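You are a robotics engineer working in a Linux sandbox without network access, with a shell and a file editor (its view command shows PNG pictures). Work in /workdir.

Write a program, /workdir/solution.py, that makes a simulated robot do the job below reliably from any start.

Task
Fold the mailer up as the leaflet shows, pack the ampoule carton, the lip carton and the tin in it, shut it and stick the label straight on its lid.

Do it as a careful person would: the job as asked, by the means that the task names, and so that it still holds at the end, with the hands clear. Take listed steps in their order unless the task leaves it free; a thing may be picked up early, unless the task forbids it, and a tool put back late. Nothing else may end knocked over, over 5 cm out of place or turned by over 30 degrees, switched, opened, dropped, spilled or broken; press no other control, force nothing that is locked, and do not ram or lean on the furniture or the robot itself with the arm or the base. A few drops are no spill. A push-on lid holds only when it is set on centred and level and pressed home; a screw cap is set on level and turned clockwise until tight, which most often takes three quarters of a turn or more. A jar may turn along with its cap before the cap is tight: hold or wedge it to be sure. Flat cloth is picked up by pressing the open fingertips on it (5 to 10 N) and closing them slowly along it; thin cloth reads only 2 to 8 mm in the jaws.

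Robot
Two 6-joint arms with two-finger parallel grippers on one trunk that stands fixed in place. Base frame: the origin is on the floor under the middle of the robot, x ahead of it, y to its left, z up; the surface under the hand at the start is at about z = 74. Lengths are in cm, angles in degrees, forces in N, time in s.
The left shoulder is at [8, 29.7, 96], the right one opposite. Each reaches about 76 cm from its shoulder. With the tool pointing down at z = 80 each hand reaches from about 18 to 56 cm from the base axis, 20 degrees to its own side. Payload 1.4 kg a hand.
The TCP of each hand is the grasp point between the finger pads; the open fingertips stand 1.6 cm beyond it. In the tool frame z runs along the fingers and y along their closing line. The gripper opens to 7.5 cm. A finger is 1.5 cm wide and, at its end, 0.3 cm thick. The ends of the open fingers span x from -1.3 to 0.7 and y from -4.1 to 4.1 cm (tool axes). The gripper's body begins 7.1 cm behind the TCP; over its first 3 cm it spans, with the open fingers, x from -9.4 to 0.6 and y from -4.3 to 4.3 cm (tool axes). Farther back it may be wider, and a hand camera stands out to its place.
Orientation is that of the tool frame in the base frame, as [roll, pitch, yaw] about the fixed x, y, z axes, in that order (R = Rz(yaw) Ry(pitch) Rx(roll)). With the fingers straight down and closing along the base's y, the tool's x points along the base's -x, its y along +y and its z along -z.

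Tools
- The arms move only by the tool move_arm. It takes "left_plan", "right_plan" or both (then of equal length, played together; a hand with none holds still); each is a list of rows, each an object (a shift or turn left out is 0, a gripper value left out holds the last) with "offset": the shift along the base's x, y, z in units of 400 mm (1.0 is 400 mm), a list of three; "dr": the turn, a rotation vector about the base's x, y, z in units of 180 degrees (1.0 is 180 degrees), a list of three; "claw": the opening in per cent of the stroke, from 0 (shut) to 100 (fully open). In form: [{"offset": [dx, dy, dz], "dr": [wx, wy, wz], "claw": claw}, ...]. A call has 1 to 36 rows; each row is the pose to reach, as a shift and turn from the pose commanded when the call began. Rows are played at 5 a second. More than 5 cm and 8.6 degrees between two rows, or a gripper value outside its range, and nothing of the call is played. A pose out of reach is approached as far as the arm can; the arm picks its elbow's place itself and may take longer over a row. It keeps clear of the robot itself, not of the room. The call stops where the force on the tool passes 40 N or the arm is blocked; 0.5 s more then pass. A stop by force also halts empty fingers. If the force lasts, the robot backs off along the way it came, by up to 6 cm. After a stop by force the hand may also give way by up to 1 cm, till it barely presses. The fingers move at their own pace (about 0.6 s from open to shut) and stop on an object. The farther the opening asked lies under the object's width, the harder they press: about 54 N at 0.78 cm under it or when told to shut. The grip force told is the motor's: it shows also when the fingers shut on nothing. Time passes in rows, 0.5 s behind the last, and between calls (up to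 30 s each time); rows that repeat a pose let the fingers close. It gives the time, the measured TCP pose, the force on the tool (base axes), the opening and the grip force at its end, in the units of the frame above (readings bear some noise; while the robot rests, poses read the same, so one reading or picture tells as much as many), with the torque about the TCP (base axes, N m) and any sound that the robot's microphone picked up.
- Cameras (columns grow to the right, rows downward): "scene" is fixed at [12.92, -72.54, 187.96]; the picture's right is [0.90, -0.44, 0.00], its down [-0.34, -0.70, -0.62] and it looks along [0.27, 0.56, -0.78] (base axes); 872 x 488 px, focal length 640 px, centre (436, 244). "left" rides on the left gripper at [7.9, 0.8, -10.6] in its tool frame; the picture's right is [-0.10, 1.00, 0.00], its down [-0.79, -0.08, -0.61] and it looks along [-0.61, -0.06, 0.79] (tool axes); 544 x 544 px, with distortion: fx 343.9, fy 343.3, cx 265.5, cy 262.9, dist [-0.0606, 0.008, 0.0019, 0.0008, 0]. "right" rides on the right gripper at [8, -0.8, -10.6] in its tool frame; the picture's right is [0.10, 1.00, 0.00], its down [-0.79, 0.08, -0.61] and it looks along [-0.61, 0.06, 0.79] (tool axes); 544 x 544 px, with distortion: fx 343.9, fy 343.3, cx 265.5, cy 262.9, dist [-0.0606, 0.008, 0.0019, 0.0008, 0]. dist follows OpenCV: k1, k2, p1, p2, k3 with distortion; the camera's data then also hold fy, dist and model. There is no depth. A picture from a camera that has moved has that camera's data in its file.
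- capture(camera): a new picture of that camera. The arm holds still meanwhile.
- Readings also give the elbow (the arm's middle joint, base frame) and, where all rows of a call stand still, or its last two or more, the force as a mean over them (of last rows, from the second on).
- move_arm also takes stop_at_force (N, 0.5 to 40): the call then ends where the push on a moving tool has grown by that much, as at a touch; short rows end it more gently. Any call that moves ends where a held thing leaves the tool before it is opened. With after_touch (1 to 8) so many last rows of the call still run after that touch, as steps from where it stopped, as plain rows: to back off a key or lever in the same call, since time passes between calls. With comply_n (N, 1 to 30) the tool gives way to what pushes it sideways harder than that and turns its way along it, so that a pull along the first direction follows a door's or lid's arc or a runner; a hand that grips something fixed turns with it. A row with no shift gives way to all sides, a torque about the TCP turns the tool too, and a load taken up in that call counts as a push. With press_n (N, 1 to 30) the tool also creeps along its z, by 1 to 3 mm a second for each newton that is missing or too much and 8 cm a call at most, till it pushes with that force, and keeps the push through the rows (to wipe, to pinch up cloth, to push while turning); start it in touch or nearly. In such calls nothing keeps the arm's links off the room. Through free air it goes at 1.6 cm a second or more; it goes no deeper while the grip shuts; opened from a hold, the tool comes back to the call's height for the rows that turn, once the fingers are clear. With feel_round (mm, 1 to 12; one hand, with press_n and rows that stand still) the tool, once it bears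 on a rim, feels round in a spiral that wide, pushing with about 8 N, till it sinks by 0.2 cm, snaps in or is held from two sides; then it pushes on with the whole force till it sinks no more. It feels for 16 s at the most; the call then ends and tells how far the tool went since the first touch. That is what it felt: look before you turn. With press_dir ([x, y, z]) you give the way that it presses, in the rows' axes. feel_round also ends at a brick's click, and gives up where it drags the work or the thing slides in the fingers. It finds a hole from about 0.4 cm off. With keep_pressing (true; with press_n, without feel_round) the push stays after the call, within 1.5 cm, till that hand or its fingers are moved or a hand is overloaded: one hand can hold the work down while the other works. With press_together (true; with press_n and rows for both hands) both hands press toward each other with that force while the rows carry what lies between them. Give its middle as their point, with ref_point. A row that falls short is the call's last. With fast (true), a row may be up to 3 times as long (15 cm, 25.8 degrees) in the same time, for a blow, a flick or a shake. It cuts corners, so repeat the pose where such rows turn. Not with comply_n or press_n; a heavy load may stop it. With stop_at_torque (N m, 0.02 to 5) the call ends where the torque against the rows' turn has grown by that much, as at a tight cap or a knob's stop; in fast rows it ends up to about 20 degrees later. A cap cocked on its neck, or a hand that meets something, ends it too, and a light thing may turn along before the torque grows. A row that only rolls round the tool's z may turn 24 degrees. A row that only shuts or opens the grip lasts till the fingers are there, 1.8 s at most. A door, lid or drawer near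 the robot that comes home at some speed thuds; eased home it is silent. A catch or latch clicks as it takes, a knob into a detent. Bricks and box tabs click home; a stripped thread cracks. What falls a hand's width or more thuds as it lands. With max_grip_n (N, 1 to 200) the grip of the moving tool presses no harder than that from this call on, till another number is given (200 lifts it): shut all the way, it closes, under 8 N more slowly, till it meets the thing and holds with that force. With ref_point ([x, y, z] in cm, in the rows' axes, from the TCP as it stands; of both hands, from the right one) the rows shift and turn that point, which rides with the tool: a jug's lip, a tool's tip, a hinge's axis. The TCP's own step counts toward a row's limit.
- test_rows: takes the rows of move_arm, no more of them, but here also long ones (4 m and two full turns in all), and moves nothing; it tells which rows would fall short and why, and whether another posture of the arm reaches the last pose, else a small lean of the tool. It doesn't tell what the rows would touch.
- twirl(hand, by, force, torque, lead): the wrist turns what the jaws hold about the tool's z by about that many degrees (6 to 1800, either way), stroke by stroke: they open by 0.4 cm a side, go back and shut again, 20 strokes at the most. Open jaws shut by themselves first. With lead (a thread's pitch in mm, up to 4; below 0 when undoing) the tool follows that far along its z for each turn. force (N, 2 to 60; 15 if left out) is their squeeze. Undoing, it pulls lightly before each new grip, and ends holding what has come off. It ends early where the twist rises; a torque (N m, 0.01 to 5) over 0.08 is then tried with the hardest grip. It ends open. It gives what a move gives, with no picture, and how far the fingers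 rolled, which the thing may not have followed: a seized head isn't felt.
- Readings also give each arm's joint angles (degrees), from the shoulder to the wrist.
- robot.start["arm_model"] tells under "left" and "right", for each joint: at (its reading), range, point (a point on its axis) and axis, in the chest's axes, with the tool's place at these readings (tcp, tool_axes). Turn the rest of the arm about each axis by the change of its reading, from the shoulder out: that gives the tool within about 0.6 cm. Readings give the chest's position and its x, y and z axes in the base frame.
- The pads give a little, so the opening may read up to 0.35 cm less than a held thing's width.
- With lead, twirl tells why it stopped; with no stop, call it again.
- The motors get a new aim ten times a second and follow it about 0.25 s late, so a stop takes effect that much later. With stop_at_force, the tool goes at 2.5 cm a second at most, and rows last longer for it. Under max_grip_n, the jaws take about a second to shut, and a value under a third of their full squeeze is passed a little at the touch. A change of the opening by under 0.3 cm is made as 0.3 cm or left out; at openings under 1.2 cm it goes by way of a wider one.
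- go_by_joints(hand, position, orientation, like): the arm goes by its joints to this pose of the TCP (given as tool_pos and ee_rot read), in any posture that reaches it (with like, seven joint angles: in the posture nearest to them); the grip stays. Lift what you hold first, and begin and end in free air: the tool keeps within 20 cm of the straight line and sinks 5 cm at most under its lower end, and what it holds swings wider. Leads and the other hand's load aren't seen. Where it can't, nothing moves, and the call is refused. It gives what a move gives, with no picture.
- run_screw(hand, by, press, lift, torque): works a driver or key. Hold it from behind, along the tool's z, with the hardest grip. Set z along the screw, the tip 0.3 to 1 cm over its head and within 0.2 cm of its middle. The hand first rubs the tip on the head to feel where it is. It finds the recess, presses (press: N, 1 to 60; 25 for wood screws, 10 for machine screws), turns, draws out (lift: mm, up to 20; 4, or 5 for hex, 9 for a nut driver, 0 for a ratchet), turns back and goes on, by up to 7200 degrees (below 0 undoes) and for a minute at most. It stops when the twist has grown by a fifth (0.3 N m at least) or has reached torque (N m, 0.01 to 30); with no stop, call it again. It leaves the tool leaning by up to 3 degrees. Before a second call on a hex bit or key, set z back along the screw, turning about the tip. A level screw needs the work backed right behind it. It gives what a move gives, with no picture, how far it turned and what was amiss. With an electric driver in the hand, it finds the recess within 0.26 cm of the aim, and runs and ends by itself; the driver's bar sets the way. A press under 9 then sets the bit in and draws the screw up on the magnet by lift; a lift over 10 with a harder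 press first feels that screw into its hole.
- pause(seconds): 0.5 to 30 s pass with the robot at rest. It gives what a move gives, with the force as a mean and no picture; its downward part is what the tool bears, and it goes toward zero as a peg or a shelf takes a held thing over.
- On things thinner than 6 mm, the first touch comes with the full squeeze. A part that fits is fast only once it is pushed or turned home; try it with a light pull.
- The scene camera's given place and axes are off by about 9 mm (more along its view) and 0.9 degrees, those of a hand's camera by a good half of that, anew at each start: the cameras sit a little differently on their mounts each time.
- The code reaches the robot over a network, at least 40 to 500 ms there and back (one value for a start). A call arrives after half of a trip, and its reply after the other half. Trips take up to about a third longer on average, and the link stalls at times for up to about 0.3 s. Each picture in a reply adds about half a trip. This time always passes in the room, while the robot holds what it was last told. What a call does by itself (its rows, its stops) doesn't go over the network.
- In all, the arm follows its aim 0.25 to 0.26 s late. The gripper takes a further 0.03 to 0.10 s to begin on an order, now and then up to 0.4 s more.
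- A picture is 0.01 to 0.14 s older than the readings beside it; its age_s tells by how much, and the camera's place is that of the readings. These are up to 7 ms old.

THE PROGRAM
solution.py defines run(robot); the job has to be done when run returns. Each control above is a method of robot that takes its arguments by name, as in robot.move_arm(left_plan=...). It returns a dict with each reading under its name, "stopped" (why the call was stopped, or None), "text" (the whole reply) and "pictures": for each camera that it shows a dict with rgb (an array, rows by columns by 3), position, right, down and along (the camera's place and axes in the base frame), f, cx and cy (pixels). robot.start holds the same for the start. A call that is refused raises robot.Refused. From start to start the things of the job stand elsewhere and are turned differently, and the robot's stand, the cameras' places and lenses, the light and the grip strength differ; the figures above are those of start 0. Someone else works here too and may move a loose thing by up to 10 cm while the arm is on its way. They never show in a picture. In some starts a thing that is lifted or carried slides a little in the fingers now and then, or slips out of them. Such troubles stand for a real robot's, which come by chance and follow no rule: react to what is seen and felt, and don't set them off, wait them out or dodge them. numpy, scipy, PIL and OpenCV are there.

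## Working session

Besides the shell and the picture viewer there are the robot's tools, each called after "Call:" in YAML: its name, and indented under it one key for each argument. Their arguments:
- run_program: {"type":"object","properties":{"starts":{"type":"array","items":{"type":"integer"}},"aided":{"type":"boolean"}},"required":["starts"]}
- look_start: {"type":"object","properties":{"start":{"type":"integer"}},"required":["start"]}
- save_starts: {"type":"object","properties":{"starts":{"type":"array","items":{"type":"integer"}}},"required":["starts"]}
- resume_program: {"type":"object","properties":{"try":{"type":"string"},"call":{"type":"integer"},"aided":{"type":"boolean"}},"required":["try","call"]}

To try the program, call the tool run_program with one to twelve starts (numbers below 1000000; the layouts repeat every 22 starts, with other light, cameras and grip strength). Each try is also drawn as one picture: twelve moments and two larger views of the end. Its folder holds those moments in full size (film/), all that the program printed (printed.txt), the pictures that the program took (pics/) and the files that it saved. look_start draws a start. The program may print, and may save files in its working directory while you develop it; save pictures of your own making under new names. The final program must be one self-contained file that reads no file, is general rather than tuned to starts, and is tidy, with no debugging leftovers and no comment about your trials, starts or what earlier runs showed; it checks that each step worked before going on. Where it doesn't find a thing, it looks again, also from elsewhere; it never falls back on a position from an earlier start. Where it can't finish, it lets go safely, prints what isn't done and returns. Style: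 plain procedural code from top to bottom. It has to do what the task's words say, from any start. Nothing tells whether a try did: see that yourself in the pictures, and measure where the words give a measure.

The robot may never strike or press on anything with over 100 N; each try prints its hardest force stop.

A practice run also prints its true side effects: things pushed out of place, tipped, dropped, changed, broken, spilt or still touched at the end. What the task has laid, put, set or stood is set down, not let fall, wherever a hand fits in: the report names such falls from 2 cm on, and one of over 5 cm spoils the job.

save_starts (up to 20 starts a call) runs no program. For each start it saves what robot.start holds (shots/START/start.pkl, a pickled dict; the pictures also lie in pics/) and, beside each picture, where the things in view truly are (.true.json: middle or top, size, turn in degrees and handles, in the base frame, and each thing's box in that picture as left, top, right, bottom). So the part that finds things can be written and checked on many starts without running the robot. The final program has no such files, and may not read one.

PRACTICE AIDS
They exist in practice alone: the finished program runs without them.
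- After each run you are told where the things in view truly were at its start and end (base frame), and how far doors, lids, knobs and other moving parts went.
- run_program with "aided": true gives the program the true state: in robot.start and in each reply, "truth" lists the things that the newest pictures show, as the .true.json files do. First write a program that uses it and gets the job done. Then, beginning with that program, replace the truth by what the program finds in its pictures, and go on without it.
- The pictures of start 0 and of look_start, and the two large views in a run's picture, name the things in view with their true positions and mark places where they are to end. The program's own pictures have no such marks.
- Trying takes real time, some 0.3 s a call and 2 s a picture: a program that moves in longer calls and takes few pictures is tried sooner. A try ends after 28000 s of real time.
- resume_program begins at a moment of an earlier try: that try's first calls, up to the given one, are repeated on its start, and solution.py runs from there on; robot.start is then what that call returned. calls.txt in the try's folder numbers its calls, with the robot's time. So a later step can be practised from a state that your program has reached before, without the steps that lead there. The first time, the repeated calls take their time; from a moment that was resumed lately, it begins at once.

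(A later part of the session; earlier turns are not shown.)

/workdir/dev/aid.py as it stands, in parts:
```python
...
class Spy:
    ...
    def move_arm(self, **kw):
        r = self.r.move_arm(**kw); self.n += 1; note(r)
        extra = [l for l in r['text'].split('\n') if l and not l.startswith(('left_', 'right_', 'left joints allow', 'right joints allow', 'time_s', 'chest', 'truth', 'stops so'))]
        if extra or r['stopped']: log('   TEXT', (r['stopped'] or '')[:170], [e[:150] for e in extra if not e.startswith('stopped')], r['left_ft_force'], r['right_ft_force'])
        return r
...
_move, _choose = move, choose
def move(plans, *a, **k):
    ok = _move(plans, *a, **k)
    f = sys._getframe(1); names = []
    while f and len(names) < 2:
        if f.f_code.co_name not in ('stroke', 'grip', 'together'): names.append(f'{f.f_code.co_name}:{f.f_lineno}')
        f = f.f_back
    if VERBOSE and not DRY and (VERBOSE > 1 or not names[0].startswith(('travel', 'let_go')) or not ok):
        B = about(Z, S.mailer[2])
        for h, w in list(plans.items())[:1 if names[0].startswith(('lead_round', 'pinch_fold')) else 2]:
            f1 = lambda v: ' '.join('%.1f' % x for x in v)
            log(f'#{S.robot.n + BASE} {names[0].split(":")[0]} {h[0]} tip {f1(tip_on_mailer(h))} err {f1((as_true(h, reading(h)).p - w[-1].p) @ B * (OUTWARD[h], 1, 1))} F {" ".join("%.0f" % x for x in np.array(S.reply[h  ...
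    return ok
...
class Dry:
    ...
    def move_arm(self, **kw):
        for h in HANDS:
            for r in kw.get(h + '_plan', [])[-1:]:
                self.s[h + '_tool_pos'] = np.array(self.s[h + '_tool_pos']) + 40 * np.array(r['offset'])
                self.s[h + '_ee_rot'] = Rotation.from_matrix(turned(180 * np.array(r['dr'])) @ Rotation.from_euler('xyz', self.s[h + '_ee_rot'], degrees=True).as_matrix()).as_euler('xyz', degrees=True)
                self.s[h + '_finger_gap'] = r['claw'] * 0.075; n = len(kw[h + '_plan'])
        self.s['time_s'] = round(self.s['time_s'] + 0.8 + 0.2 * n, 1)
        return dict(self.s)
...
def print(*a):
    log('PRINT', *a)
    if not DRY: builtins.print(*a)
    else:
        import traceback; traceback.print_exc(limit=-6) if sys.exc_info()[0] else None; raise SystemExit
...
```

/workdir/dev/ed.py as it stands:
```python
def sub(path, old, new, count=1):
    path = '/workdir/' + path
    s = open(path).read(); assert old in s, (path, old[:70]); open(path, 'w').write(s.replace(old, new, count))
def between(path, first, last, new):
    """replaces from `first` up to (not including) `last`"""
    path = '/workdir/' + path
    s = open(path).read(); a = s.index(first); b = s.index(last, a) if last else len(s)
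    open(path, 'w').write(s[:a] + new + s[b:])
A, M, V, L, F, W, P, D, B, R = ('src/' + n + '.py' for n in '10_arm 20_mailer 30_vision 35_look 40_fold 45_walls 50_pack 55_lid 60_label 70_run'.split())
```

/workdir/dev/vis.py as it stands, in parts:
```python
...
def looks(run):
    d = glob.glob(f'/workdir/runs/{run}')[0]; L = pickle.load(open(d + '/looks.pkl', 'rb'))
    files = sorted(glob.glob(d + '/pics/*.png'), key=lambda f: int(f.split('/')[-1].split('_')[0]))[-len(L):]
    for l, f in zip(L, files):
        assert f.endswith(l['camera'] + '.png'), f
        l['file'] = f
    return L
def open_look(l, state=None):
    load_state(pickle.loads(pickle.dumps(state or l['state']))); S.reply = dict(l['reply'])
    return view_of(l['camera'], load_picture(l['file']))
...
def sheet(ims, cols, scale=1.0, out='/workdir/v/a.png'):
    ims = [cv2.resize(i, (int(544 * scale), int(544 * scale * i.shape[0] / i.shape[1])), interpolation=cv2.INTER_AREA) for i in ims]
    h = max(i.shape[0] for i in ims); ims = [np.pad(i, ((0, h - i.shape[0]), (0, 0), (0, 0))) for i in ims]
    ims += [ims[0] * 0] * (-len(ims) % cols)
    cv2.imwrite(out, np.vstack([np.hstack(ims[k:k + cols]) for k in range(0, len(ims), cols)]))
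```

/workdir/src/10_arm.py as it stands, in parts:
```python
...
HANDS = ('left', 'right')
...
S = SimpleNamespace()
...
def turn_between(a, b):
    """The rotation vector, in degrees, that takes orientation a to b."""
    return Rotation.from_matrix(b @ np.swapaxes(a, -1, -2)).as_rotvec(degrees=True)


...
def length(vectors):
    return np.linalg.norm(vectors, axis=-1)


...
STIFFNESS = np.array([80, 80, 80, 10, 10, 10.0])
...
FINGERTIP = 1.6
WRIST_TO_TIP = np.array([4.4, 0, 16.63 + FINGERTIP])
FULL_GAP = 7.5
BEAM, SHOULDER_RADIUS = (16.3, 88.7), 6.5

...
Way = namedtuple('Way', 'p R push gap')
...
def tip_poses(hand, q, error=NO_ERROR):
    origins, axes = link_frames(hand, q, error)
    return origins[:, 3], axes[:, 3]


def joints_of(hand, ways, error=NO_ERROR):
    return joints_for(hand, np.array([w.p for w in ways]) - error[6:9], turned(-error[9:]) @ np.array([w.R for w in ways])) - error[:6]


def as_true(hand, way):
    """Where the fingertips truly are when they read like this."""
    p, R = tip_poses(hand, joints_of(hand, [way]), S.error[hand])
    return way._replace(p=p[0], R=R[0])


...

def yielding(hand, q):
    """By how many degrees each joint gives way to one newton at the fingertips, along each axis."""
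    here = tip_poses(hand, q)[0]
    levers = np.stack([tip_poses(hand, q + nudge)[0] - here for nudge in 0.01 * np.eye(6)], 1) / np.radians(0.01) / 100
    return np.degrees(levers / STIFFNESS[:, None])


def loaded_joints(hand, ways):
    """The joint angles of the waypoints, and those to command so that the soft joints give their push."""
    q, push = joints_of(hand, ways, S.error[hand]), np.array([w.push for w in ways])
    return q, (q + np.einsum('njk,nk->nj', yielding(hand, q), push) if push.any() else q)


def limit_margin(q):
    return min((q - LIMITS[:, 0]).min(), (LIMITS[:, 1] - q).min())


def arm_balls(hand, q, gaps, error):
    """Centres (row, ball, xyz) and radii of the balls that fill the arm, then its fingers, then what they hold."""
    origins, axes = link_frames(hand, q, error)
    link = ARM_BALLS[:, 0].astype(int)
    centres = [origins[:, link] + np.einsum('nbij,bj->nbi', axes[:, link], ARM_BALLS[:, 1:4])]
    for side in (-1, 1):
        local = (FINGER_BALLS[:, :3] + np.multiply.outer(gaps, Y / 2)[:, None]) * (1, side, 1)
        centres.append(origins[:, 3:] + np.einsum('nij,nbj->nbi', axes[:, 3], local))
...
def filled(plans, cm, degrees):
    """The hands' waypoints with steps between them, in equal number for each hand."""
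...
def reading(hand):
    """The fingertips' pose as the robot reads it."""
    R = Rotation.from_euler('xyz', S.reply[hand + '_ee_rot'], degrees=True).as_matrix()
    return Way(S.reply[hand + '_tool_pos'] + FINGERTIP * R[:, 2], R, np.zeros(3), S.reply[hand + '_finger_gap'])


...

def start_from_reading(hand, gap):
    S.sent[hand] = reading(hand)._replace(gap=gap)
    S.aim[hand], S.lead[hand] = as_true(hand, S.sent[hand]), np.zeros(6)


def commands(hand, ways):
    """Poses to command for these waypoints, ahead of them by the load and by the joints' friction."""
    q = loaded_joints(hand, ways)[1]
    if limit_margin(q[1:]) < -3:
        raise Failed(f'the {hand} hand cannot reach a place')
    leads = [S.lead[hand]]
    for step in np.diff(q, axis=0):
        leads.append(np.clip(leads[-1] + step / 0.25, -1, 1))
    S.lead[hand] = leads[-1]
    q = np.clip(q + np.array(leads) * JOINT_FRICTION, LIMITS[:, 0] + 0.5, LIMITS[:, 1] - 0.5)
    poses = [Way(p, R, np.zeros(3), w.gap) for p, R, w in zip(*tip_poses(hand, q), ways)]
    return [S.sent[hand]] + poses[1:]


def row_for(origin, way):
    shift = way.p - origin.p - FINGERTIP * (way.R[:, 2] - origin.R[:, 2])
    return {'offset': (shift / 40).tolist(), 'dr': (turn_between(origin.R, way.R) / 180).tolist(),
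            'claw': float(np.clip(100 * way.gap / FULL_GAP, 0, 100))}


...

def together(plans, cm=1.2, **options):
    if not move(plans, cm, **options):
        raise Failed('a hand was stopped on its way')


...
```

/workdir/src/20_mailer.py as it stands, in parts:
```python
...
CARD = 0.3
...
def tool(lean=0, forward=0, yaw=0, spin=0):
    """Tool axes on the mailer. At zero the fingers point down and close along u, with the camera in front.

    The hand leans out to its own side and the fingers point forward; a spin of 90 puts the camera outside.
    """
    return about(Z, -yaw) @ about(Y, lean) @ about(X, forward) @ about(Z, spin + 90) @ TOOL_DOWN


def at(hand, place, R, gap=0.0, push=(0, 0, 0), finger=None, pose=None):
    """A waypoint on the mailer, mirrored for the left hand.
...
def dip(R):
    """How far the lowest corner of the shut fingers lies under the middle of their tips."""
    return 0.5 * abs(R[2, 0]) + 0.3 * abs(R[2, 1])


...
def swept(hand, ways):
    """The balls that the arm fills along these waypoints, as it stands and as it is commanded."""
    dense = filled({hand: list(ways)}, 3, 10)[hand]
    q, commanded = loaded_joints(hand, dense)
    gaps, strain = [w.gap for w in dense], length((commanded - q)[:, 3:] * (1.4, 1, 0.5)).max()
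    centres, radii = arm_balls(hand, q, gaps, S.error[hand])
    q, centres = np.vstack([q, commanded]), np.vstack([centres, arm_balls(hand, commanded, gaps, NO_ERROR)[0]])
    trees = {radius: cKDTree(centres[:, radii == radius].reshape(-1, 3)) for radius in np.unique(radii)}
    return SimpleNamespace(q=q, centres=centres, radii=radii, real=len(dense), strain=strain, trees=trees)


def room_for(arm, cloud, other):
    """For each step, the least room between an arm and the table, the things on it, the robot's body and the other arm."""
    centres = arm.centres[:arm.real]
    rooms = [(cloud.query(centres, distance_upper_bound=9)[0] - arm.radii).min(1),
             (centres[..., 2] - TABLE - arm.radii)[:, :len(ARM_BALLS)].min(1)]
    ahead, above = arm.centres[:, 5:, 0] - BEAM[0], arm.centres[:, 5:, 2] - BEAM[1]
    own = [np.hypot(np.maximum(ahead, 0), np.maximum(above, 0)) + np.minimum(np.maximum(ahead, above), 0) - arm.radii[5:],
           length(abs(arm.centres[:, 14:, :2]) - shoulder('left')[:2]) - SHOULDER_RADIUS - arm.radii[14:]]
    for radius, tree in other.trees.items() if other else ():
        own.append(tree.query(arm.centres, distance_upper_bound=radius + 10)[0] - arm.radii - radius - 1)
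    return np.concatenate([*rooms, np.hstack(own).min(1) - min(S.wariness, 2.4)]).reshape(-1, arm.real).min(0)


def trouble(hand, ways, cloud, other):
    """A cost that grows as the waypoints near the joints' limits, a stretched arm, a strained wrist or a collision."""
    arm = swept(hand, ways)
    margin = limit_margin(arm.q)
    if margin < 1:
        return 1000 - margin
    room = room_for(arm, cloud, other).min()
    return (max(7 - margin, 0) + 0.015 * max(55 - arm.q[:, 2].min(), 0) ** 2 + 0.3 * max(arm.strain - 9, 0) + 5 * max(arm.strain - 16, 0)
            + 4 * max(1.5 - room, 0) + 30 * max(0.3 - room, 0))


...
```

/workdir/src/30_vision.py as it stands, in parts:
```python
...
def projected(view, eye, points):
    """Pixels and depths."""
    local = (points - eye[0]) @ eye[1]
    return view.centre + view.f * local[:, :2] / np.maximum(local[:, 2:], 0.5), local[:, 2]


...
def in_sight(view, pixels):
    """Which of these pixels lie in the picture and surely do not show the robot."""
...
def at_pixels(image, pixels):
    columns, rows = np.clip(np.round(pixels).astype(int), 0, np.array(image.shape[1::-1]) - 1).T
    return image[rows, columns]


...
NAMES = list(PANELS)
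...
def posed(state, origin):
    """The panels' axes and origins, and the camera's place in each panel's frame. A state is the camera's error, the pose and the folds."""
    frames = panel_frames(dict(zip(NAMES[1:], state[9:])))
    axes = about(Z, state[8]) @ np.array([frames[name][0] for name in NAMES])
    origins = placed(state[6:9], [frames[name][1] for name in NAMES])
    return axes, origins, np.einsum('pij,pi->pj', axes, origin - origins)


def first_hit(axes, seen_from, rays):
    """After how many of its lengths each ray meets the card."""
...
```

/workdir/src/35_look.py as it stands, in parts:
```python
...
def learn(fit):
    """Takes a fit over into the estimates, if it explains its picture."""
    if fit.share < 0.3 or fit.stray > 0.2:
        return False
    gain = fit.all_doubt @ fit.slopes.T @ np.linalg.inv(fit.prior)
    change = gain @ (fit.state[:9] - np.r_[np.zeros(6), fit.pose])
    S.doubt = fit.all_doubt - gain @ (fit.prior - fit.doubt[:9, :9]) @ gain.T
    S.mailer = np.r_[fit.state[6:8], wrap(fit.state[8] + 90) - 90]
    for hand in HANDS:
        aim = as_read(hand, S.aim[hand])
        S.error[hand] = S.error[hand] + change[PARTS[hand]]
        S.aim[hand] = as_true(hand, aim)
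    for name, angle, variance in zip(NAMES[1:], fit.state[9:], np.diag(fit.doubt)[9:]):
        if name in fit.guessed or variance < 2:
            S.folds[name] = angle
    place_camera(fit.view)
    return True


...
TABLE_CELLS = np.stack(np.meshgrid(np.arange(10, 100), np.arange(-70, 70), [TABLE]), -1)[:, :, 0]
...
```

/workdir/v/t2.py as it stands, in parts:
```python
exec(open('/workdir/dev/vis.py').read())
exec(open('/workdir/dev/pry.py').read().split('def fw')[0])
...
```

```bash
cd /workdir && sed -n 112,124p runs/071_start6/log.txt | cut -c1-200;  sed -n 151,162p runs/071_start6/log.txt | cut -c1-200; sed -n 190,206p runs/071_start6/log.txt | cut -c1-200; sed -n 84,88p runs/071_start6/calls.txt | cut -c1-400; grep -l "was blocked" runs/*/log.txt; grep -B4 -A2 "was blocked" runs/035*/log.txt | cut -c1-220
```

```text
   fit l ok sh 0.83 st 0.00 n226 cam 0.1 0.2 M 44.0 -18.1 -77 (d 0.9 0.2 0.1) fw:28/26 lfe:2/1 rfe:0/0
== 081_fold_front_wall t=149.5
  choose hold_down l {'place': (7.5, 4.7), 'lean': 40, 'forward': -10, 'turn': (0, 45)} cost 4.4 margin 20 q3 42 strain 16 room 1.6 (2.0s) 
#84 cap l 43.1,-18.3,-77 t0 fw:26
   fit l ok sh 0.65 st 0.01 n890 cam 0.1 0.0 M 43.8 -18.5 -77 (d 0.7 -0.2 -0.3)
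#85 hold_down l tip 7.6 4.7 2.3 err 0.1 -0.0 -0.1 F -2 2 2 g0.0 | 43.1,-18.3,-77 t0 fw:26
   TEXT stopped in row 10 (left hand): the arm was blocked (hand on something outside); the commanded pose is now the measured one [] [5.2, -2.4, 1.1] [0.0, 0.6, 0.4]
#86 hold_down l tip 7.5 4.5 0.7 err 0.0 -0.2 0.2 F -3 5 1 g0.0 | 43.1,-18.4,-77 t0 fw:26
PRINT Trying again, as a hand was stopped on its way.
#87 back_off l tip 7.5 4.6 0.7 err 0.0 0.0 -0.0 F -2 4 0 g0.0 | 43.1,-18.4,-77 t0 fw:26
#87 back_off r tip -5.5 -10.6 9.9 err -0.0 0.0 0.0 F -0 0 1 g7.5 | 43.1,-18.4,-77 t0 fw:26
#88 back_off r tip -5.5 -10.6 19.0 err 0.0 -0.0 0.1 F -0 -0 -3 g7.5 | 43.1,-18.4,-77 t0 fw:26
#89 back_off l tip 8.3 4.1 8.8 err 0.7 -0.4 -1.0 F -3 4 -3 g0.0 | 43.1,-18.4,-77 t0 fw:26
== 110_fold_front_wall t=219.4
  choose fold_front_wall r {'u': -1.5, 'lean': 28, 'forward': 18} cost 7.5 margin 17 q3 136 strain 11 room 0.2 (0.0s) cloud 0.2 ball 39 row 4/24 at [ -2. -12.   2.] table 5.0 beam 5.4
  choose hold_down l {'place': (7.5, 4.7), 'lean': 40, 'forward': -10, 'turn': (0, 45)} cost 4.2 margin 21 q3 43 strain 16 room 1.6 (1.8s) 
#113 cap l 43.1,-18.4,-77 t0 fw:26
   fit l ok sh 0.67 st 0.01 n879 cam 0.0 0.0 M 43.8 -18.5 -77 (d 0.7 -0.1 -0.3)
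#114 hold_down l tip 7.6 4.7 2.4 err 0.1 -0.0 -0.0 F 4 -5 3 g0.0 | 43.1,-18.4,-77 t0 fw:26
   TEXT stopped in row 10 (left hand): the arm was blocked (hand on something outside); the commanded pose is now the measured one [] [6.5, -3.1, 0.0] [-0.1, 0.1, -0.1]
#115 hold_down l tip 7.5 4.6 0.7 err 0.0 -0.1 0.2 F -4 6 0 g0.0 | 43.1,-18.4,-77 t0 fw:26
PRINT Trying again, as a hand was stopped on its way.
#116 back_off l tip 7.5 4.6 0.7 err 0.0 0.0 -0.0 F -3 4 1 g0.0 | 43.1,-18.4,-77 t0 fw:26
#116 back_off r tip -5.2 -10.7 9.8 err -0.0 -0.0 0.0 F 0 -1 -1 g7.5 | 43.1,-18.4,-77 t0 fw:26
#117 back_off r tip -5.2 -10.8 18.8 err 0.0 -0.1 0.0 F 0 -1 -4 g7.5 | 43.1,-18.4,-77 t0 fw:26
== 139_fold_front_wall t=288.7
  choose hold_down l {'place': (7.5, 4.7), 'lean': 40, 'forward': -10, 'turn': (0, 45)} cost 4.2 margin 21 q3 43 strain 16 room 1.5 (1.6s) 
#142 cap l 43.1,-18.4,-77 t0 fw:26
   fit l ok sh 0.65 st 0.01 n838 cam 0.0 0.1 M 43.7 -18.6 -77 (d 0.6 -0.2 -0.3)
#143 hold_down l tip 7.5 4.6 2.4 err -0.0 -0.1 -0.1 F 1 -1 3 g0.0 | 43.1,-18.4,-77 t0 fw:26
#144 hold_down l tip 8.1 4.1 -0.1 err 0.6 -0.6 -0.6 F -3 7 22 g0.0 | 43.1,-18.4,-77 t0 fw:26
#145 cap r 43.1,-18.4,-77 t0 fw:26
   fit r ok sh 0.65 st 0.01 n410 cam 0.0 0.1 M 44.1 -18.3 -77 (d 1.0 0.1 0.3)
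#146 fold_front_wall r tip -1.4 -14.2 2.4 err 0.1 -0.4 -0.2 F -1 1 3 g0.0 | 43.1,-18.4,-77 t0 fw:26
   TEXT stopped in row 20 (right hand): the force on the tool passed its limit at 41 N (the readings are from after the stop); the commanded pose is now the measured one [] [3.3, -1.1, 1.2] [-3.4, -0.
   TEXT stopped in row 9 (left hand): the arm was blocked (hand on something outside); the commanded pose is now the measured one [] [5.9, -1.9, 0.6] [-1.9, -0.6, 4.1]
#148 fold_front_wall r tip -2.0 0.2 2.4 err -0.5 0.9 1.3 F 0 -2 4 g0.0 | 44.5,-17.9,-77 t0 fw:156 lfe:-64 rfe:-64
PRINT Trying again, as a hand was stopped on its way.
#149 back_off l tip 7.2 4.6 0.7 err 0.0 0.1 0.0 F -0 2 1 g0.0 | 44.5,-17.9,-77 t0 fw:155 lfe:-63 rfe:-63
#149 back_off r tip -2.0 0.2 2.4 err 0.0 0.0 0.0 F 0 -3 4 g0.0 | 44.5,-17.9,-77 t0 fw:155 lfe:-63 rfe:-63
#150 back_off r tip -1.8 -1.0 10.5 err 0.2 -1.1 -0.9 F -0 -0 -2 g0.0 | 44.6,-17.9,-76 t0 fw:88 lfe:-38 rfe:-38
#151 back_off l tip 8.0 4.0 8.6 err 0.9 -0.6 -1.1 F 0 0 -1 g0.0 | 44.6,-17.9,-76 t0 fw:88 lfe:-38 rfe:-38
84 166.7 s capture
85 168.3 s move_arm
86 171.4 s move_arm
87 173.0 s move_arm
88 175.1 s move_arm
runs/035_start1/log.txt
runs/070_start11/log.txt
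runs/071_start11/log.txt
runs/071_start6/log.txt
  choose raise_back_wall r {'forward': -2} cost 6.2 margin 4 q3 30 room 1.3 (0.0s) 
#124 cap l 40.3,-6.3,-92 t0 lbe:96 rbe:96 rwT:7
#125 hold_down l tip 1.0 -0.4 2.4 err 0.0 -0.4 -0.0 F -1 0 3 g0.0 | 40.3,-6.3,-92 t0 lbe:96 lwT:6 rbe:96
   TEXT stopped in row 10 (left hand): the arm was blocked (hand on something outside); the commanded pose is now the measured one ['stopped in row 10 (left hand): the arm was blocked (hand on something outside); the com
#126 hold_down l tip 0.6 -0.3 0.9 err -0.4 -0.3 0.4 F 1 1 2 g0.0 | 40.4,-6.4,-92 t0 lbe:96 lwT:6 rbe:96
```

```bash
cd /workdir && grep -B3 "was blocked" runs/070_start11/log.txt runs/071_start11/log.txt | cut -c1-200; cat > /tmp/t.py <<'E'
import pickle,glob
src=''.join(open(p).read() for p in sorted(glob.glob('/workdir/src/*.py')))
exec(src)
np.set_printoptions(precision=1,suppress=True)
def load(p):
    n,st,T=pickle.load(open(p,'rb'))
    for k,v in st.items(): setattr(S,k,v if k not in('aim','sent') else {h:Way(*w) for h,w in v.items()})
def ev(tag,M,hand,place,lean,fw,turn,push):
    S.mailer=np.array(M,float); R=tool(lean,fw,*turn)
    ways=[at(hand,(*place,z+CARD+dip(R)),R,push=s*np.array(push)) for z,s in((9,0),(1.8,0),(-.1,0),(-.1,1))]
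    share=min(14.5/swept(hand,ways).strain,1); w=ways[3]._replace(push=share*ways[3].push)
    q,c=loaded_joints(hand,[w]); (p,R),(p2,R2)=tip_poses(hand,q),tip_poses(hand,c)
    d=(p2-FINGERTIP*R2[:,:,2])-(p-FINGERTIP*R[:,:,2])
    print(tag,'share %.2f'%share,'q',q[0],'dq',(c-q)[0],'dist %.1f'%length(d)[0],'ang %.1f'%length(turn_between(R,R2))[0])
load('/workdir/runs/071_start6/cp_survey.pkl')
ev('ok',(41.2,-18.1,-89),'left',(7.5,4.7),48,-10,(0,45),(0,-4,-22))
ev('blocked',(43.8,-18.5,-77),'left',(7.5,4.7),40,-10,(0,45),(0,-4,-22))
ev('ok marg',(43.7,-18.6,-77),'left',(7.5,4.7),40,-10,(0,45),(0,-4,-22))
load('/workdir/runs/071_start11/cp_survey.pkl')
ev('11',(38,-4,-90),'left',(3.9,4.7),48,-10,(0,45),(0,-4,-22))
ev('11',(38,-4,-90),'left',(3.9,4.7),48,-20,(0,45),(0,-4,-22))
load('/workdir/runs/071_start0/cp_survey.pkl')
ev('0 flap',(37,-1,-90),'right',(3,0),20,10,(0,0),(0,0,-25))
ev('0 ear',(37,-1,-90),'left',(3,4),20,10,(0,0),(0,0,-25))
E
python3 /tmp/t.py
```

```text
runs/070_start11/log.txt-   fit r ok sh 0.58 st 0.03 n404 cam 0.0 0.1 M 33.1 5.5 -156 (d -0.7 0.3 1.3)
runs/070_start11/log.txt-#35 drag l tip 16.8 -7.6 1.6 err -0.1 -0.1 -0.1 F 1 1 2 g0.0 | 33.8,5.2,-157 t0 
runs/070_start11/log.txt-#35 drag r tip 10.8 24.5 1.4 err 0.3 -0.2 -0.4 F -1 2 2 g0.0 | 33.8,5.2,-157 t0 
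runs/070_start11/log.txt:   TEXT stopped in row 26 (right hand): the arm was blocked (hand on something outs [] [-0.8, 1.5, 1.1] [4.1, 1.9, -0.8]
--
runs/070_start11/log.txt-#49 cap r 38.6,1.7,-130 t0 
runs/070_start11/log.txt-   fit l ok sh 0.66 st 0.01 n781 cam 0.1 0.0 M 38.2 2.1 -129 (d -0.4 0.4 1.3)
runs/070_start11/log.txt-   fit r BAD sh 0.00 st 0.41 n306 cam 0.0 0.0 M 38.2 2.1 -129 (d -0.4 0.4 1.3)
runs/070_start11/log.txt:   TEXT stopped in row 9 (right hand): the arm was blocked; the commanded pose is n [] [-0.5, -0.5, 0.5] [-3.9, -1.9, -0.8]
--
runs/071_start11/log.txt-#342 crease r tip 17.0 8.5 4.0 err -0.2 0.0 0.2 F -2 -5 4 g0.0 | 38.0,-7.1,-98 t0 fw:85 lbe:96 lfe:92 rbe:20
runs/071_start11/log.txt-   TEXT stopped in row 6 (right hand): the force on the tool passed its limit at 40 N (the readings are from after the stop); the commanded pose is now the measured one [] [-2
runs/071_start11/log.txt-   TEXT stopped in row 7 (right hand): the force on the tool passed its limit at 40 N (the readings are from after the stop); the commanded pose is now the measured one [] [-2
runs/071_start11/log.txt:   TEXT stopped in row 10 (left hand): the arm was blocked (hand on something outside); the commanded pose is now the measured one [] [-3.3, 2.9, 3.3] [1.4, 0.1, 0.5]
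ok share 0.88 q [32.9 76.6 43.4 40.1 44.8 -9.2] dq [ 1.   7.8  4.4  6.8 10.8 -2.3] dist 13.3 ang 20.7
blocked share 0.92 q [34.  72.  50.  35.4 55.6  3.3] dq [ 1.3  8.2  4.7  8.4  8.4 -2.1] dist 13.9 ang 22.0
ok marg share 0.92 q [34.1 71.9 50.2 35.2 55.7  3.4] dq [ 1.3  8.1  4.7  8.4  8.3 -2.1] dist 13.9 ang 21.9
11 share 0.87 q [ 25.   56.7  82.3  23.7  40.9 -23.9] dq [ 0.8  6.7  3.9  6.3 11.4 -1.9] dist 11.2 ang 19.4
11 share 0.97 q [ 24.6  68.8  59.3  49.5  37.4 -35.6] dq [ 0.9  7.4  3.9  0.8 14.4 -2.6] dist 11.2 ang 17.9
0 flap share 1.00 q [ 31.1  36.4 114.4   8.8  76.5  33.6] dq [-0.   6.8  4.   7.4  8.9 -2.4] dist 10.9 ang 20.0
0 ear share 1.00 q [29.9 44.6 98.8 20.1 77.3 33.2] dq [-0.   7.4  4.1  5.   8.7 -2.1] dist 10.9 ang 18.5
```

```bash
cd /workdir && cp -r src old/src_ctx12a && cat > /tmp/e1.py <<'E'
import sys; sys.path.insert(0,'/workdir/dev')
from ed import *
sub(A, "FULL_GAP = 7.5\n", "FULL_GAP, PALM, MOST_STRAIN = 7.5, 8.7, 19.5\n")
between(A, "def yielding(hand, q):", "def limit_margin", '''def yielding(hand, q):
    """By how many degrees each joint gives way to one newton on the hand, along each axis."""
    def point(joints):
        p, R = tip_poses(hand, joints)
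        return p - S.bears_at[hand] * R[:, :, 2]
    levers = np.stack([point(q + nudge) - point(q) for nudge in 0.01 * np.eye(6)], 1) / np.radians(0.01) / 100
    return np.degrees(levers / STIFFNESS[:, None])


def loaded_joints(hand, ways):
    """The joint angles of the waypoints, those to command so that the soft joints give their push, and the strain of that.

    An arm that trails its command by too much is stopped as blocked, so a push is cut down to what the arm can give.
    """
    q, push = joints_of(hand, ways, S.error[hand]), np.array([w.push for w in ways])
    if not push.any():
        return q, q, 0.0
    give = np.einsum('njk,nk->nj', yielding(hand, q), push)
    (p, R), (pushed, bent) = tip_poses(hand, q), tip_poses(hand, q + give)
    strain = np.maximum(length(turn_between(R, bent)), 1.47 * length(pushed - p))
    return q, q + give * (MOST_STRAIN / np.maximum(strain, MOST_STRAIN))[:, None], strain.max()


''')
between(A, "def move(plans,", "def together", '''def shortfalls():
    """For each hand that fell short in the last call: the row, and by how many centimetres and degrees."""
    found = re.findall(r'(left|right) hand out of reach.*?row (\\d+).*?short by ([\\d.]+) cm and ([\\d.]+)', S.reply['text'])
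    return {hand: (int(row), float(cm), float(degrees)) for hand, row, cm, degrees in found}


def cut_short(last, row, cm, degrees):
    """The pose that a hand was sent to in place of a row that it could not take."""
    step = row_for(last, row)
    size, miss = max((40 * length(step['offset']), cm), (18 * length(step['dr']), degrees / 10))
    return between(last, row, max(1 - miss / max(size, 0.01), 0))._replace(gap=row.gap)


def move(plans, cm=3.5, degrees=7, settle=1, carrying=False, **options):
    """Takes the hands through their waypoints together. Tells whether they got there.

    Card that slides off a finger, a jolt or a row that falls a little short also ends a call. The hands then go on,
    unless a thing that is being carried may be lost.
    """
    dense = filled({hand: [S.aim[hand], *ways] for hand, ways in plans.items()}, cm, degrees)
    rows = {hand: commands(hand, ways) for hand, ways in dense.items()}
    rows = {hand: ways + ways[-1:] * settle for hand, ways in rows.items()}
    patience = 8
    while len(rows[next(iter(rows))]) > 1:
        rows = filled({hand: [S.sent[hand], *ways[1:]] for hand, ways in rows.items()}, 4.6, 8.3)
        S.reply = S.robot.move_arm(**{hand + '_plan': [row_for(ways[0], w) for w in ways[1:37]]
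                                      for hand, ways in rows.items()}, **options)
        S.clicks += S.reply['text'].count('click')
        stopped, short = S.reply['stopped'] or '', shortfalls()
        played = min([36, len(rows[next(iter(rows))]) - 1] + [row for row, _, _ in short.values()])
        if stopped:
            row = re.search(r'row (\\d+)', stopped)
            played = max(int(row[1]) - 2, 0) if row else 0
            patience -= 9 if carrying or not row else 1 if 'left the tool' in stopped else 3 if 'force' in stopped else 5
            rows = {hand: rows.get(hand, [S.sent[hand]] * len(rows[next(iter(rows))])) for hand in HANDS}
            S.sent = {hand: reading(hand)._replace(gap=rows[hand][played + 1].gap) for hand in HANDS}
        else:
            S.sent.update({hand: ways[played] for hand, ways in rows.items()})
            for hand, (_, short_cm, short_degrees) in short.items():
                S.sent[hand] = cut_short(*rows[hand][played - 1:played + 1], short_cm, short_degrees)
                patience -= 9 if short_cm > 3.5 or short_degrees > 9 else 0.3 + 0.5 * short_cm
        if patience < 0:
            S.wariness = min(S.wariness + 0.6 * bool(short), 1.2)
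            for hand in rows:
                stay(hand)
            return False
        rows = {hand: ways[played:] for hand, ways in rows.items()}
    S.aim.update({hand: ways[-1] for hand, ways in plans.items()})
    return True


''')
between(A, "def start_from_reading", "def commands", '''def stay(hand):
    """The hand is to stay where it has got to, without pushing."""
    S.aim[hand], S.lead[hand] = as_true(hand, reading(hand))._replace(gap=S.sent[hand].gap), np.zeros(6)


''')
sub(M, '''    q, commanded = loaded_joints(hand, dense)
    gaps, strain = [w.gap for w in dense], length((commanded - q)[:, 3:] * (1.4, 1, 0.5)).max()
''', '''    (q, commanded, strain), gaps = loaded_joints(hand, dense), [w.gap for w in dense]
''')
sub(M, "np.hstack(own).min(1) - min(S.wariness, 2.4)]", "np.hstack(own).min(1) - S.wariness]")
sub(M, '''0.3 * max(arm.strain - 9, 0) + 5 * max(arm.strain - 16, 0)
            + 4''', '''0.3 * max(arm.strain - 13, 0)
            + max(arm.strain - MOST_STRAIN, 0) + 4''')
sub(L, "if fit.share < 0.3 or fit.stray > 0.2:", "if fit.stray > 0.2 or fit.share < (0.3 if fit.stray > 0.05 else 0.15):")
E
python3 /tmp/e1.py
```

```text
(no output)
```

```bash
cd /workdir && python3 - <<'E'
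import pickle,glob,numpy as np
np.set_printoptions(precision=1,suppress=True)
for s in (6,10,2):
  for p in sorted(glob.glob(f'runs/071_start{s}/cp_*.pkl'))[:9]:
    n,st,T=pickle.load(open(p,'rb')); print(p[9:],st['edge'],st['mailer'],len(st['clutter']),st['places']['label'])
E
sed -n 234,270p runs/071_start6/log.txt | cut -c1-170
```

```text
start6/cp_020_fold_front_wall.pkl 33.0 [ 50.  -18.8 -45.8] 1581 [ 58.1 -49.2 -85.3]
start6/cp_081_fold_front_wall.pkl 33.0 [ 44.  -18.1 -76.9] 1738 [ 57.6 -49.1 -89.2]
start6/cp_110_fold_front_wall.pkl 29.0 [ 44.  -18.1 -76.8] 1781 [ 57.5 -48.9 -85.9]
start6/cp_139_fold_front_wall.pkl 33.0 [ 43.9 -18.2 -76.9] 1627 [ 57.4 -48.8 -86.2]
start6/cp_173_slide_box_right.pkl 29.0 [ 45.4 -17.7 -76.3] 1790 [ 57.4 -48.9 -87. ]
start6/cp_185_fold_front_ear_right.pkl 29.0 [ 38.  -10.6 -90.7] 1790 [ 57.4 -48.9 -87. ]
start6/cp_233_slide_box_right.pkl 32.0 [ 33.6  -7.1 -92.3] 1793 [ 57.4 -49.2 -88.9]
start6/cp_245_fold_front_ear_right.pkl 32.0 [ 37.6 -12.  -90.5] 1793 [ 57.4 -49.2 -88.9]
start6/cp_292_slide_box_right.pkl 29.0 [ 33.4  -7.6 -91. ] 1841 [ 57.7 -49.3 -86.2]
start10/cp_012_fold_front_wall.pkl 18.0 [  41.2    9.9 -222.5] 2500 [ 41.6 -27.5 -80.4]
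start10/cp_055_fold_front_wall.pkl 18.0 [  34.2    5.6 -185.9] 2466 [ 42.  -27.6 -82.3]
start10/cp_148_fold_front_wall.pkl 18.0 [ 40.9   2.1 -82.1] 2401 [  48.5  -26.1 -109.1]
start10/cp_177_slide_box_right.pkl 18.0 [ 38.7  -0.8 -88.2] 2401 [  48.5  -26.1 -109.1]
start10/cp_191_fold_front_ear_right.pkl 18.0 [  38.2   -0.2 -100.8] 2401 [  48.5  -26.1 -109.1]
start10/cp_217_fold_front_ear_left.pkl 18.0 [  38.3   -0.4 -100.1] 2401 [  48.5  -26.1 -109.1]
start10/cp_242_lift_side_flap_left.pkl 18.0 [  38.4   -0.4 -102.3] 2401 [  48.5  -26.1 -109.1]
start10/cp_259_lift_side_flap_left.pkl 18.0 [  38.5   -0.7 -102.2] 2401 [  48.5  -26.1 -109.1]
start10/cp_271_lift_side_flap_left.pkl 18.0 [  38.4   -0.6 -102.2] 2401 [  48.5  -26.1 -109.1]
start2/cp_012_fold_front_wall.pkl 17.0 [ 33.1  -6.4 -92.1] 3152 [ 40.9 -43.5 -69.1]
start2/cp_118_fold_front_wall.pkl 18.0 [ 35.4  -5.8 -89.7] 2987 [ 41.1 -43.4 -68.6]
start2/cp_156_fold_front_ear_right.pkl 18.0 [ 36.8  -6.2 -87.8] 2987 [ 41.1 -43.4 -68.6]
start2/cp_181_fold_front_ear_right.pkl 18.0 [ 36.8  -6.4 -88.2] 2987 [ 41.1 -43.4 -68.6]
start2/cp_206_fold_front_ear_left.pkl 18.0 [ 37.   -6.3 -88. ] 2987 [ 41.1 -43.4 -68.6]
start2/cp_232_lift_side_flap_left.pkl 18.0 [ 37.2  -6.2 -88.5] 2987 [ 41.1 -43.4 -68.6]
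start2/cp_250_fold_back_ear_left.pkl 18.0 [ 37.4  -6.4 -88.5] 2987 [ 41.1 -43.4 -68.6]
start2/cp_268_fold_back_ear_right.pkl 18.0 [ 37.4  -6.6 -88.9] 2987 [ 41.1 -43.4 -68.6]
start2/cp_285_roll_left_side.pkl 18.0 [ 37.4  -6.1 -88.2] 2987 [ 41.1 -43.4 -68.6]
== 173_slide_box_right t=367.6
#177 cap r 44.6,-17.9,-76 t0 fw:88 lfe:-38 rfe:-38
   fit r ok sh 0.72 st 0.00 n364 cam 0.0 0.0 M 45.5 -17.6 -77 (d 0.9 0.3 -0.5)
#178 hold_front_wall r tip 3.6 -5.9 4.1 err 0.1 -0.0 -0.4 F -1 1 2 g3.01 | 44.6,-17.9,-76 t0 fw:88 lfe:-38 rfe:-38
#179 pinch r tip 3.5 -5.9 4.0 err 0.0 -0.0 -0.5 F -0 -1 2 g0.22 | 44.5,-18.0,-77 t0 fw:86 lfe:-38 rfe:-38
#180 hold_front_wall r tip 3.5 -6.0 4.0 err 0.0 -0.1 -0.5 F 0 1 16 g0.22 | 44.5,-18.0,-77 t0 fw:86 lfe:-38 rfe:-38
#181 slide_box r tip -6.4 -12.4 4.1 err 0.2 -0.1 -0.4 F 0 4 -0 g0.22 | 37.1,-11.0,-91 t0 fw:86 lfe:-38 rfe:-38
#182 release r tip 3.6 -5.9 4.3 err 0.1 0.0 -0.2 F -1 5 -4 g0.22 | 37.2,-10.9,-91 t1 fw:85 lfe:-38 rfe:-38
#183 release r tip 3.5 -5.9 4.3 err -0.0 0.0 -0.2 F 0 2 -3 g3.04 | 37.2,-10.9,-91 t0 fw:85 lfe:-38 rfe:-38
#184 release r tip 3.5 -5.8 11.5 err -0.0 0.1 -0.0 F 2 -2 -3 g3.04 | 37.2,-10.9,-91 t0 fw:85 lfe:-38 rfe:-38
#185 cap r 37.2,-10.9,-91 t0 fw:85 lfe:-38 rfe:-38
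   fit r ok sh 0.67 st 0.01 n396 cam 0.0 0.1 M 38.0 -10.6 -91 (d 0.8 0.3 0.3)
== 185_fold_front_ear_right t=394.3
#188 cap l 37.2,-10.9,-91 t0 fw:85 lfe:-38 rfe:-38
   fit l ok sh 0.73 st 0.01 n417 cam 0.0 0.1 M 37.8 -10.9 -90 (d 0.6 -0.0 0.7)
#189 hold_front_wall l tip 3.6 -6.0 4.2 err 0.1 -0.1 -0.3 F 1 0 1 g3.01 | 37.2,-10.9,-91 t0 fw:85 lfe:-38 rfe:-38
#190 pinch l tip 3.6 -6.0 4.2 err 0.1 -0.1 -0.3 F 0 1 3 g0.25 | 37.2,-10.8,-90 t0 fw:86 lfe:-38 rfe:-38
#191 hold_front_wall l tip 3.8 -6.2 3.8 err 0.3 -0.3 -0.7 F -2 2 15 g0.25 | 37.0,-10.8,-90 t12 fw:98 lfe:-38 rfe:-38
#192 cap r 37.0,-10.8,-90 t14 fw:100 lfe:-38 rfe:-38
   fit r ok sh 0.33 st 0.09 n502 cam 0.0 0.0 M 37.8 -11.1 -90 (d 0.8 -0.3 -0.5) fw:87/100
#193 pinch_fold r tip 11.3 -12.6 2.3 err 0.1 -0.1 -0.3 F 0 0 3 g5.83 | 37.0,-10.8,-90 t15 fw:101 lfe:-38 rfe:-35
#194 lead_round r tip 13.2 -10.5 2.3 err -0.1 -0.4 -0.3 F -1 -3 -0 g4.65 | 37.0,-10.8,-90 t16 fw:101 lfe:-38 rfe:-18
#195 lead_round r tip 13.8 -9.2 2.3 err 0.0 -0.1 -0.3 F -1 -3 0 g4.65 | 36.8,-10.8,-90 t21 fw:106 lfe:-38 rfe:-4
#196 lead_round r tip 13.8 -8.6 2.3 err -0.1 -0.8 -0.3 F -2 -6 1 g4.62 | 36.6,-10.8,-90 t23 fw:109 lfe:-38 rfe:6
#197 lead_round r tip 13.6 -8.7 2.4 err 0.0 -2.0 -0.2 F 3 -9 6 g4.59 | 36.4,-10.7,-89 t23 fw:110 lfe:-38 rfe:5
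#198 lead_round r tip 13.5 -8.8 2.6 err 0.5 -3.2 -0.0 F 10 -7 9 g4.56 | 36.1,-10.7,-89 t27 fw:114 lfe:-38 rfe:5
#199 lead_round r tip 12.5 -8.9 2.5 err 0.5 -4.1 -0.1 F 11 -13 9 g4.56 | 35.2,-9.7,-87 t33 fw:123 lfe:-38 rfe:5 row:-2 rwT:2
#200 lead_round r tip 9.7 -9.9 2.6 err -1.1 -5.4 0.0 F 7 -9 5 g4.56 | 35.0,-9.5,-87 t35 fw:125 lfe:-38 rfe:3
#201 lead_round r tip 9.1 -10.2 2.5 err -0.7 -5.7 -0.1 F 5 -5 6 g4.59 | 34.9,-9.5,-87 t39 fw:128 lfe:-38 rfe:2
#202 lead_round r tip 9.1 -10.0 2.1 err 0.2 -5.4 -0.5 F 4 -4 3 g4.25 | 34.5,-9.4,-88 t44 fw:134 lfe:-38 rfe:2
#203 lead_round r tip 9.1 -9.7 1.9 err 1.0 -4.8 -0.7 F 1 -1 -1 g3.88 | 34.4,-9.3,-87 t45 fw:134 lfe:-38
#204 pinch_fold r tip 8.8 -9.0 1.8 err 1.1 -4.4 -0.8 F 3 -9 4 g2.54 | 34.1,-8.8,-87 t45 fw:135 lfe:-38
#205 pinch_fold r tip 8.1 -7.6 2.1 err 0.5 -2.0 -0.5 F -0 2 -2 g0.0 | 33.6,-8.2,-88 t43 fw:134 lfe:-38
#206 fold_front_ear r tip 14.0 -4.4 8.5 err -0.3 0.1 0.1 F -1 -0 -2 g4.59 | 32.7,-7.5,-89 t41 fw:133 lfe:-38 rfe:-8
#207 cap r 32.7,-7.5,-89 t41 fw:133 lfe:-38 rfe:-8
   fit r BAD sh 0.09 st 0.76 n815 cam 0.0 0.0 M 36.6 -10.3 -93 (d 3.9 -2.8 -4.1) fw:87/133 rfe:94/-8
PRINT Trying again, as the mailer is not as expected.
```

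```bash
cd /workdir && cat dev/vis.py; ls runs/071_start6/pics | head -8; ls runs | grep -E "^06[3-8]" | head -50 | tr '\n' ' '
```

```text
import glob, pickle, json, sys, time
exec(''.join(open(p).read() for p in sorted(glob.glob('/workdir/src/*.py'))))
from PIL import Image
np.set_printoptions(precision=2, suppress=True, linewidth=200)
def log(*a): print(*a)
def short(n): return ''.join(w[0] if w not in ('wing', 'top') else w[0].upper() for w in n.split())
def load_picture(path):
    d = json.load(open(path[:-4] + '.json')); d['rgb'] = np.array(Image.open(path).convert('RGB')); return d
def load_state(st):
    for k, v in st.items(): setattr(S, k, v if k not in ('aim', 'sent') else {h: Way(*w) for h, w in v.items()})
def load_cp(path):
    n, st, T = pickle.load(open(path, 'rb')); load_state(st); return T
def looks(run):
    d = glob.glob(f'/workdir/runs/{run}')[0]; L = pickle.load(open(d + '/looks.pkl', 'rb'))
    files = sorted(glob.glob(d + '/pics/*.png'), key=lambda f: int(f.split('/')[-1].split('_')[0]))[-len(L):]
    for l, f in zip(L, files):
        assert f.endswith(l['camera'] + '.png'), f
        l['file'] = f
    return L
def open_look(l, state=None):
    load_state(pickle.loads(pickle.dumps(state or l['state']))); S.reply = dict(l['reply'])
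    return view_of(l['camera'], load_picture(l['file']))
def now_state(): return np.r_[np.zeros(6), S.mailer, [S.folds[n] for n in NAMES[1:]]]
def draw(view, state=None, text='', zoom=1, marks=(), edges=True, mask=None):
    im = np.clip(view.rgb[..., ::-1] * 1.3, 0, 255).astype(np.uint8).copy()
    if mask is not None: im[cv2.morphologyEx(np.uint8(mask), cv2.MORPH_GRADIENT, disc(1)) > 0] = (255, 0, 255)
    im = cv2.resize(im, None, fx=zoom, fy=zoom)
    dot = lambda p, r, c: cv2.circle(im, tuple(np.round((p + .5) * zoom - .5).astype(int)), r, c, -1)
    if edges:
        for p in view.edges: dot(p, 0, (0, 255, 255))
    if state is not None:
        for p in visible_rim(view, state)[0]: dot(p, 1, (255, 120, 0))
    if len(marks):
        for p in projected(view, view.eye, np.array(marks))[0]:
            if abs(p).max() < 2000: dot(p, 3, (0, 0, 255))
    im = im[::-1, ::-1].copy()
    cv2.putText(im, text, (4, 22), 0, 0.7, (0, 255, 0), 2)
    return im
def sheet(ims, cols, scale=1.0, out='/workdir/v/a.png'):
    ims = [cv2.resize(i, (int(544 * scale), int(544 * scale * i.shape[0] / i.shape[1])), interpolation=cv2.INTER_AREA) for i in ims]
    h = max(i.shape[0] for i in ims); ims = [np.pad(i, ((0, h - i.shape[0]), (0, 0), (0, 0))) for i in ims]
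    ims += [ims[0] * 0] * (-len(ims) % cols)
    cv2.imwrite(out, np.vstack([np.hstack(ims[k:k + cols]) for k in range(0, len(ims), cols)]))
000_left.json
000_left.png
000_right.json
000_right.png
000_scene.json
000_scene.png
003_left.json
003_left.png
063_start19 063_start8 063_start9 064_start9 065_start9 066_start9 067_start10 067_start11 067_start12 067_start14 067_start15 067_start2 067_start20 067_start4 068_start2 068_start9 
```

```bash
cd /workdir && cat > /tmp/t.py <<'E'
exec(open('/workdir/dev/vis.py').read())
S.bears_at={'left':0,'right':0}
import re
ims=[]
for run,cp,last in (('071_start6','cp_110_fold_front_wall',110),('071_start6','cp_survey',20),('071_start0','cp_survey',12),('071_start2','cp_survey',12)):
    L=[l for l in looks(run) if l['call']<=last][-10 if '6' in run[-1] else -6:]
    n,st,T=pickle.load(open(f'/workdir/runs/{run}/{cp}.pkl','rb'))
    views=[open_look(l,st) for l in L]
    cells = TABLE_CELLS.reshape(-1, 3)
    free, taken = np.zeros((2, len(cells)))
    for view in views:
        pixels, depth = projected(view, view.eye, cells)
        seen = in_sight(view, pixels) & (depth > 5)
        axes, _, seen_from = posed(np.r_[np.zeros(6), S.mailer, [S.folds[name] for name in NAMES[1:]]], view.eye[0])
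        hidden = np.isfinite(first_hit(axes, seen_from, cells - view.eye[0]))
        wood = at_pixels(view.colours['wood'], pixels)
        free += seen & wood
        taken += seen & ~wood & ~hidden
    free, taken = (image.reshape(TABLE_CELLS.shape[:2]) for image in (free, taken))
    im=np.dstack([0*free,np.clip(free*90,0,255),np.clip(taken*90,0,255)]).astype(np.uint8)
    im[:,int(S.edge-10),0]=255
    ims.append(cv2.resize(im.transpose(1,0,2)[::-1,::-1],None,fx=4,fy=4,interpolation=0))
sheet(ims,2)
E
python3 /tmp/t.py
```

```text
(no output)
```

View /workdir/v/a.png

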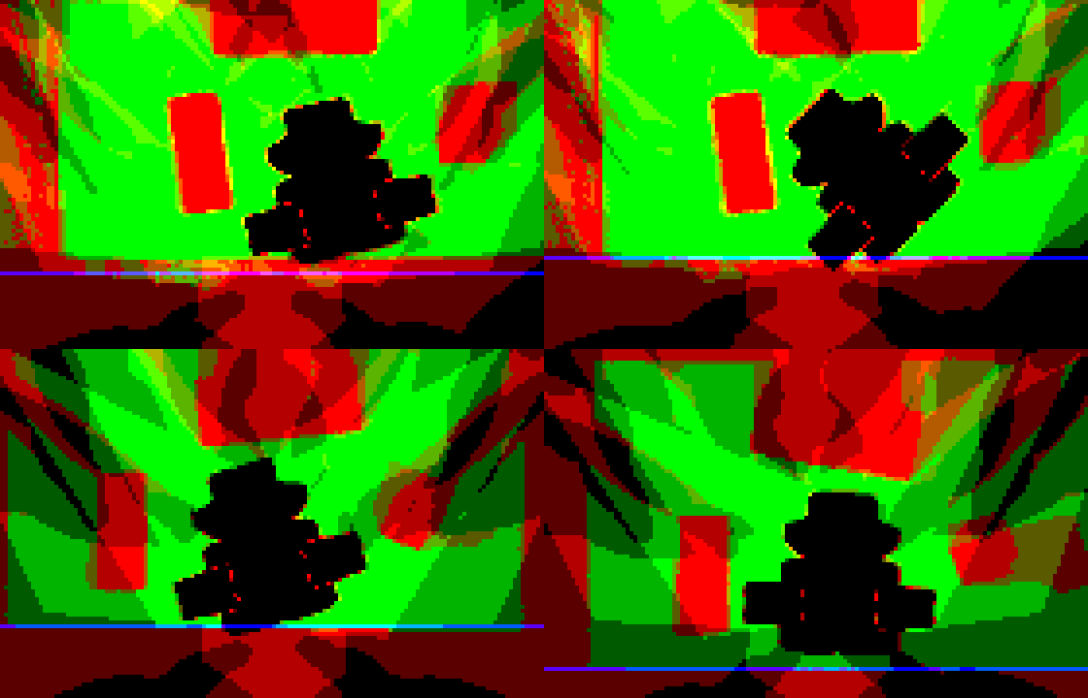

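```bash
cd /workdir && cat > /tmp/t.py <<'E'
exec(open('/workdir/dev/vis.py').read())
S.bears_at={'left':0,'right':0}
for run,cp,last,k in (('071_start6','cp_110_fold_front_wall',110,10),('071_start6','cp_173_slide_box_right',173,10),('071_start6','cp_survey',20,10),('071_start6','cp_survey',12,6),('071_start0','cp_survey',12,6),('071_start2','cp_survey',12,6),('071_start20','cp_survey',12,6),('071_start9','cp_survey',12,6)):
    L=[l for l in looks(run) if l['call']<=last][-k:]
    n,st,T=pickle.load(open(f'/workdir/runs/{run}/{cp}.pkl','rb'))
    views=[open_look(l,st) for l in L]
    cells = TABLE_CELLS.reshape(-1, 3)
    free, taken = np.zeros((2, len(cells)))
    for view in views:
        pixels, depth = projected(view, view.eye, cells)
        seen = in_sight(view, pixels) & (depth > 5)
        axes, _, seen_from = posed(np.r_[np.zeros(6), S.mailer, [S.folds[name] for name in NAMES[1:]]], view.eye[0])
        hidden = np.isfinite(first_hit(axes, seen_from, cells - view.eye[0]))
        wood = at_pixels(view.colours['wood'], pixels)
        free += seen & wood
        taken += seen & ~wood & ~hidden
    free, taken = (image.reshape(TABLE_CELLS.shape[:2]) for image in (free, taken))
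    sh=(free>3*taken)[25:-25].sum(0)/np.maximum((free+taken>0)[25:-25].sum(0),1)
    e=int(S.edge-10); print(run,cp,S.edge,np.arange(10,100)[max(e-4,0)],sh[max(e-4,0):e+8], [round(v.eye[0][0]) for v in views])
E
python3 /tmp/t.py
```

```text
071_start6 cp_110_fold_front_wall 29.0 25 [0.   0.01 0.   0.   0.01 0.   0.   0.   0.46 0.85 0.9  0.91] [23, 24, 22, 22, 37, 37, 26, 26, 24, 24]
071_start6 cp_173_slide_box_right 29.0 25 [0.   0.02 0.   0.   0.   0.   0.   0.   0.43 0.98 0.94 0.94] [23, 23, 22, 22, 37, 37, 26, 26, 24, 24]
071_start6 cp_survey 33.0 29 [0.   0.   0.   0.   0.3  0.92 0.96 0.96 0.97 0.97 0.98 1.  ] [24, 24, 23, 23, 36, 37, 26, 26, 24, 24]
071_start6 cp_survey 33.0 29 [0.   0.   0.   0.   0.47 0.92 0.96 0.96 0.97 0.97 0.98 0.98] [24, 24, 23, 23, 36, 37]
071_start0 cp_survey 28.0 24 [0.   0.   0.   0.17 0.99 0.99 0.94 0.92 0.91 0.96 0.98 0.96] [24, 23, 22, 22, 37, 37]
071_start2 cp_survey 17.0 13 [0.   0.   0.   0.   0.68 0.99 1.   1.   0.98 0.98 0.98 0.97] [24, 24, 22, 22, 36, 38]
071_start20 cp_survey 23.0 19 [0.   0.   0.   0.28 0.96 0.99 0.99 0.99 0.97 0.99 0.95 0.95] [24, 23, 23, 22, 37, 36]
071_start9 cp_survey 19.0 15 [0.   0.   0.   0.   1.   1.   0.97 1.   1.   1.   1.   0.94] [24, 24, 23, 22, 37, 37]
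```

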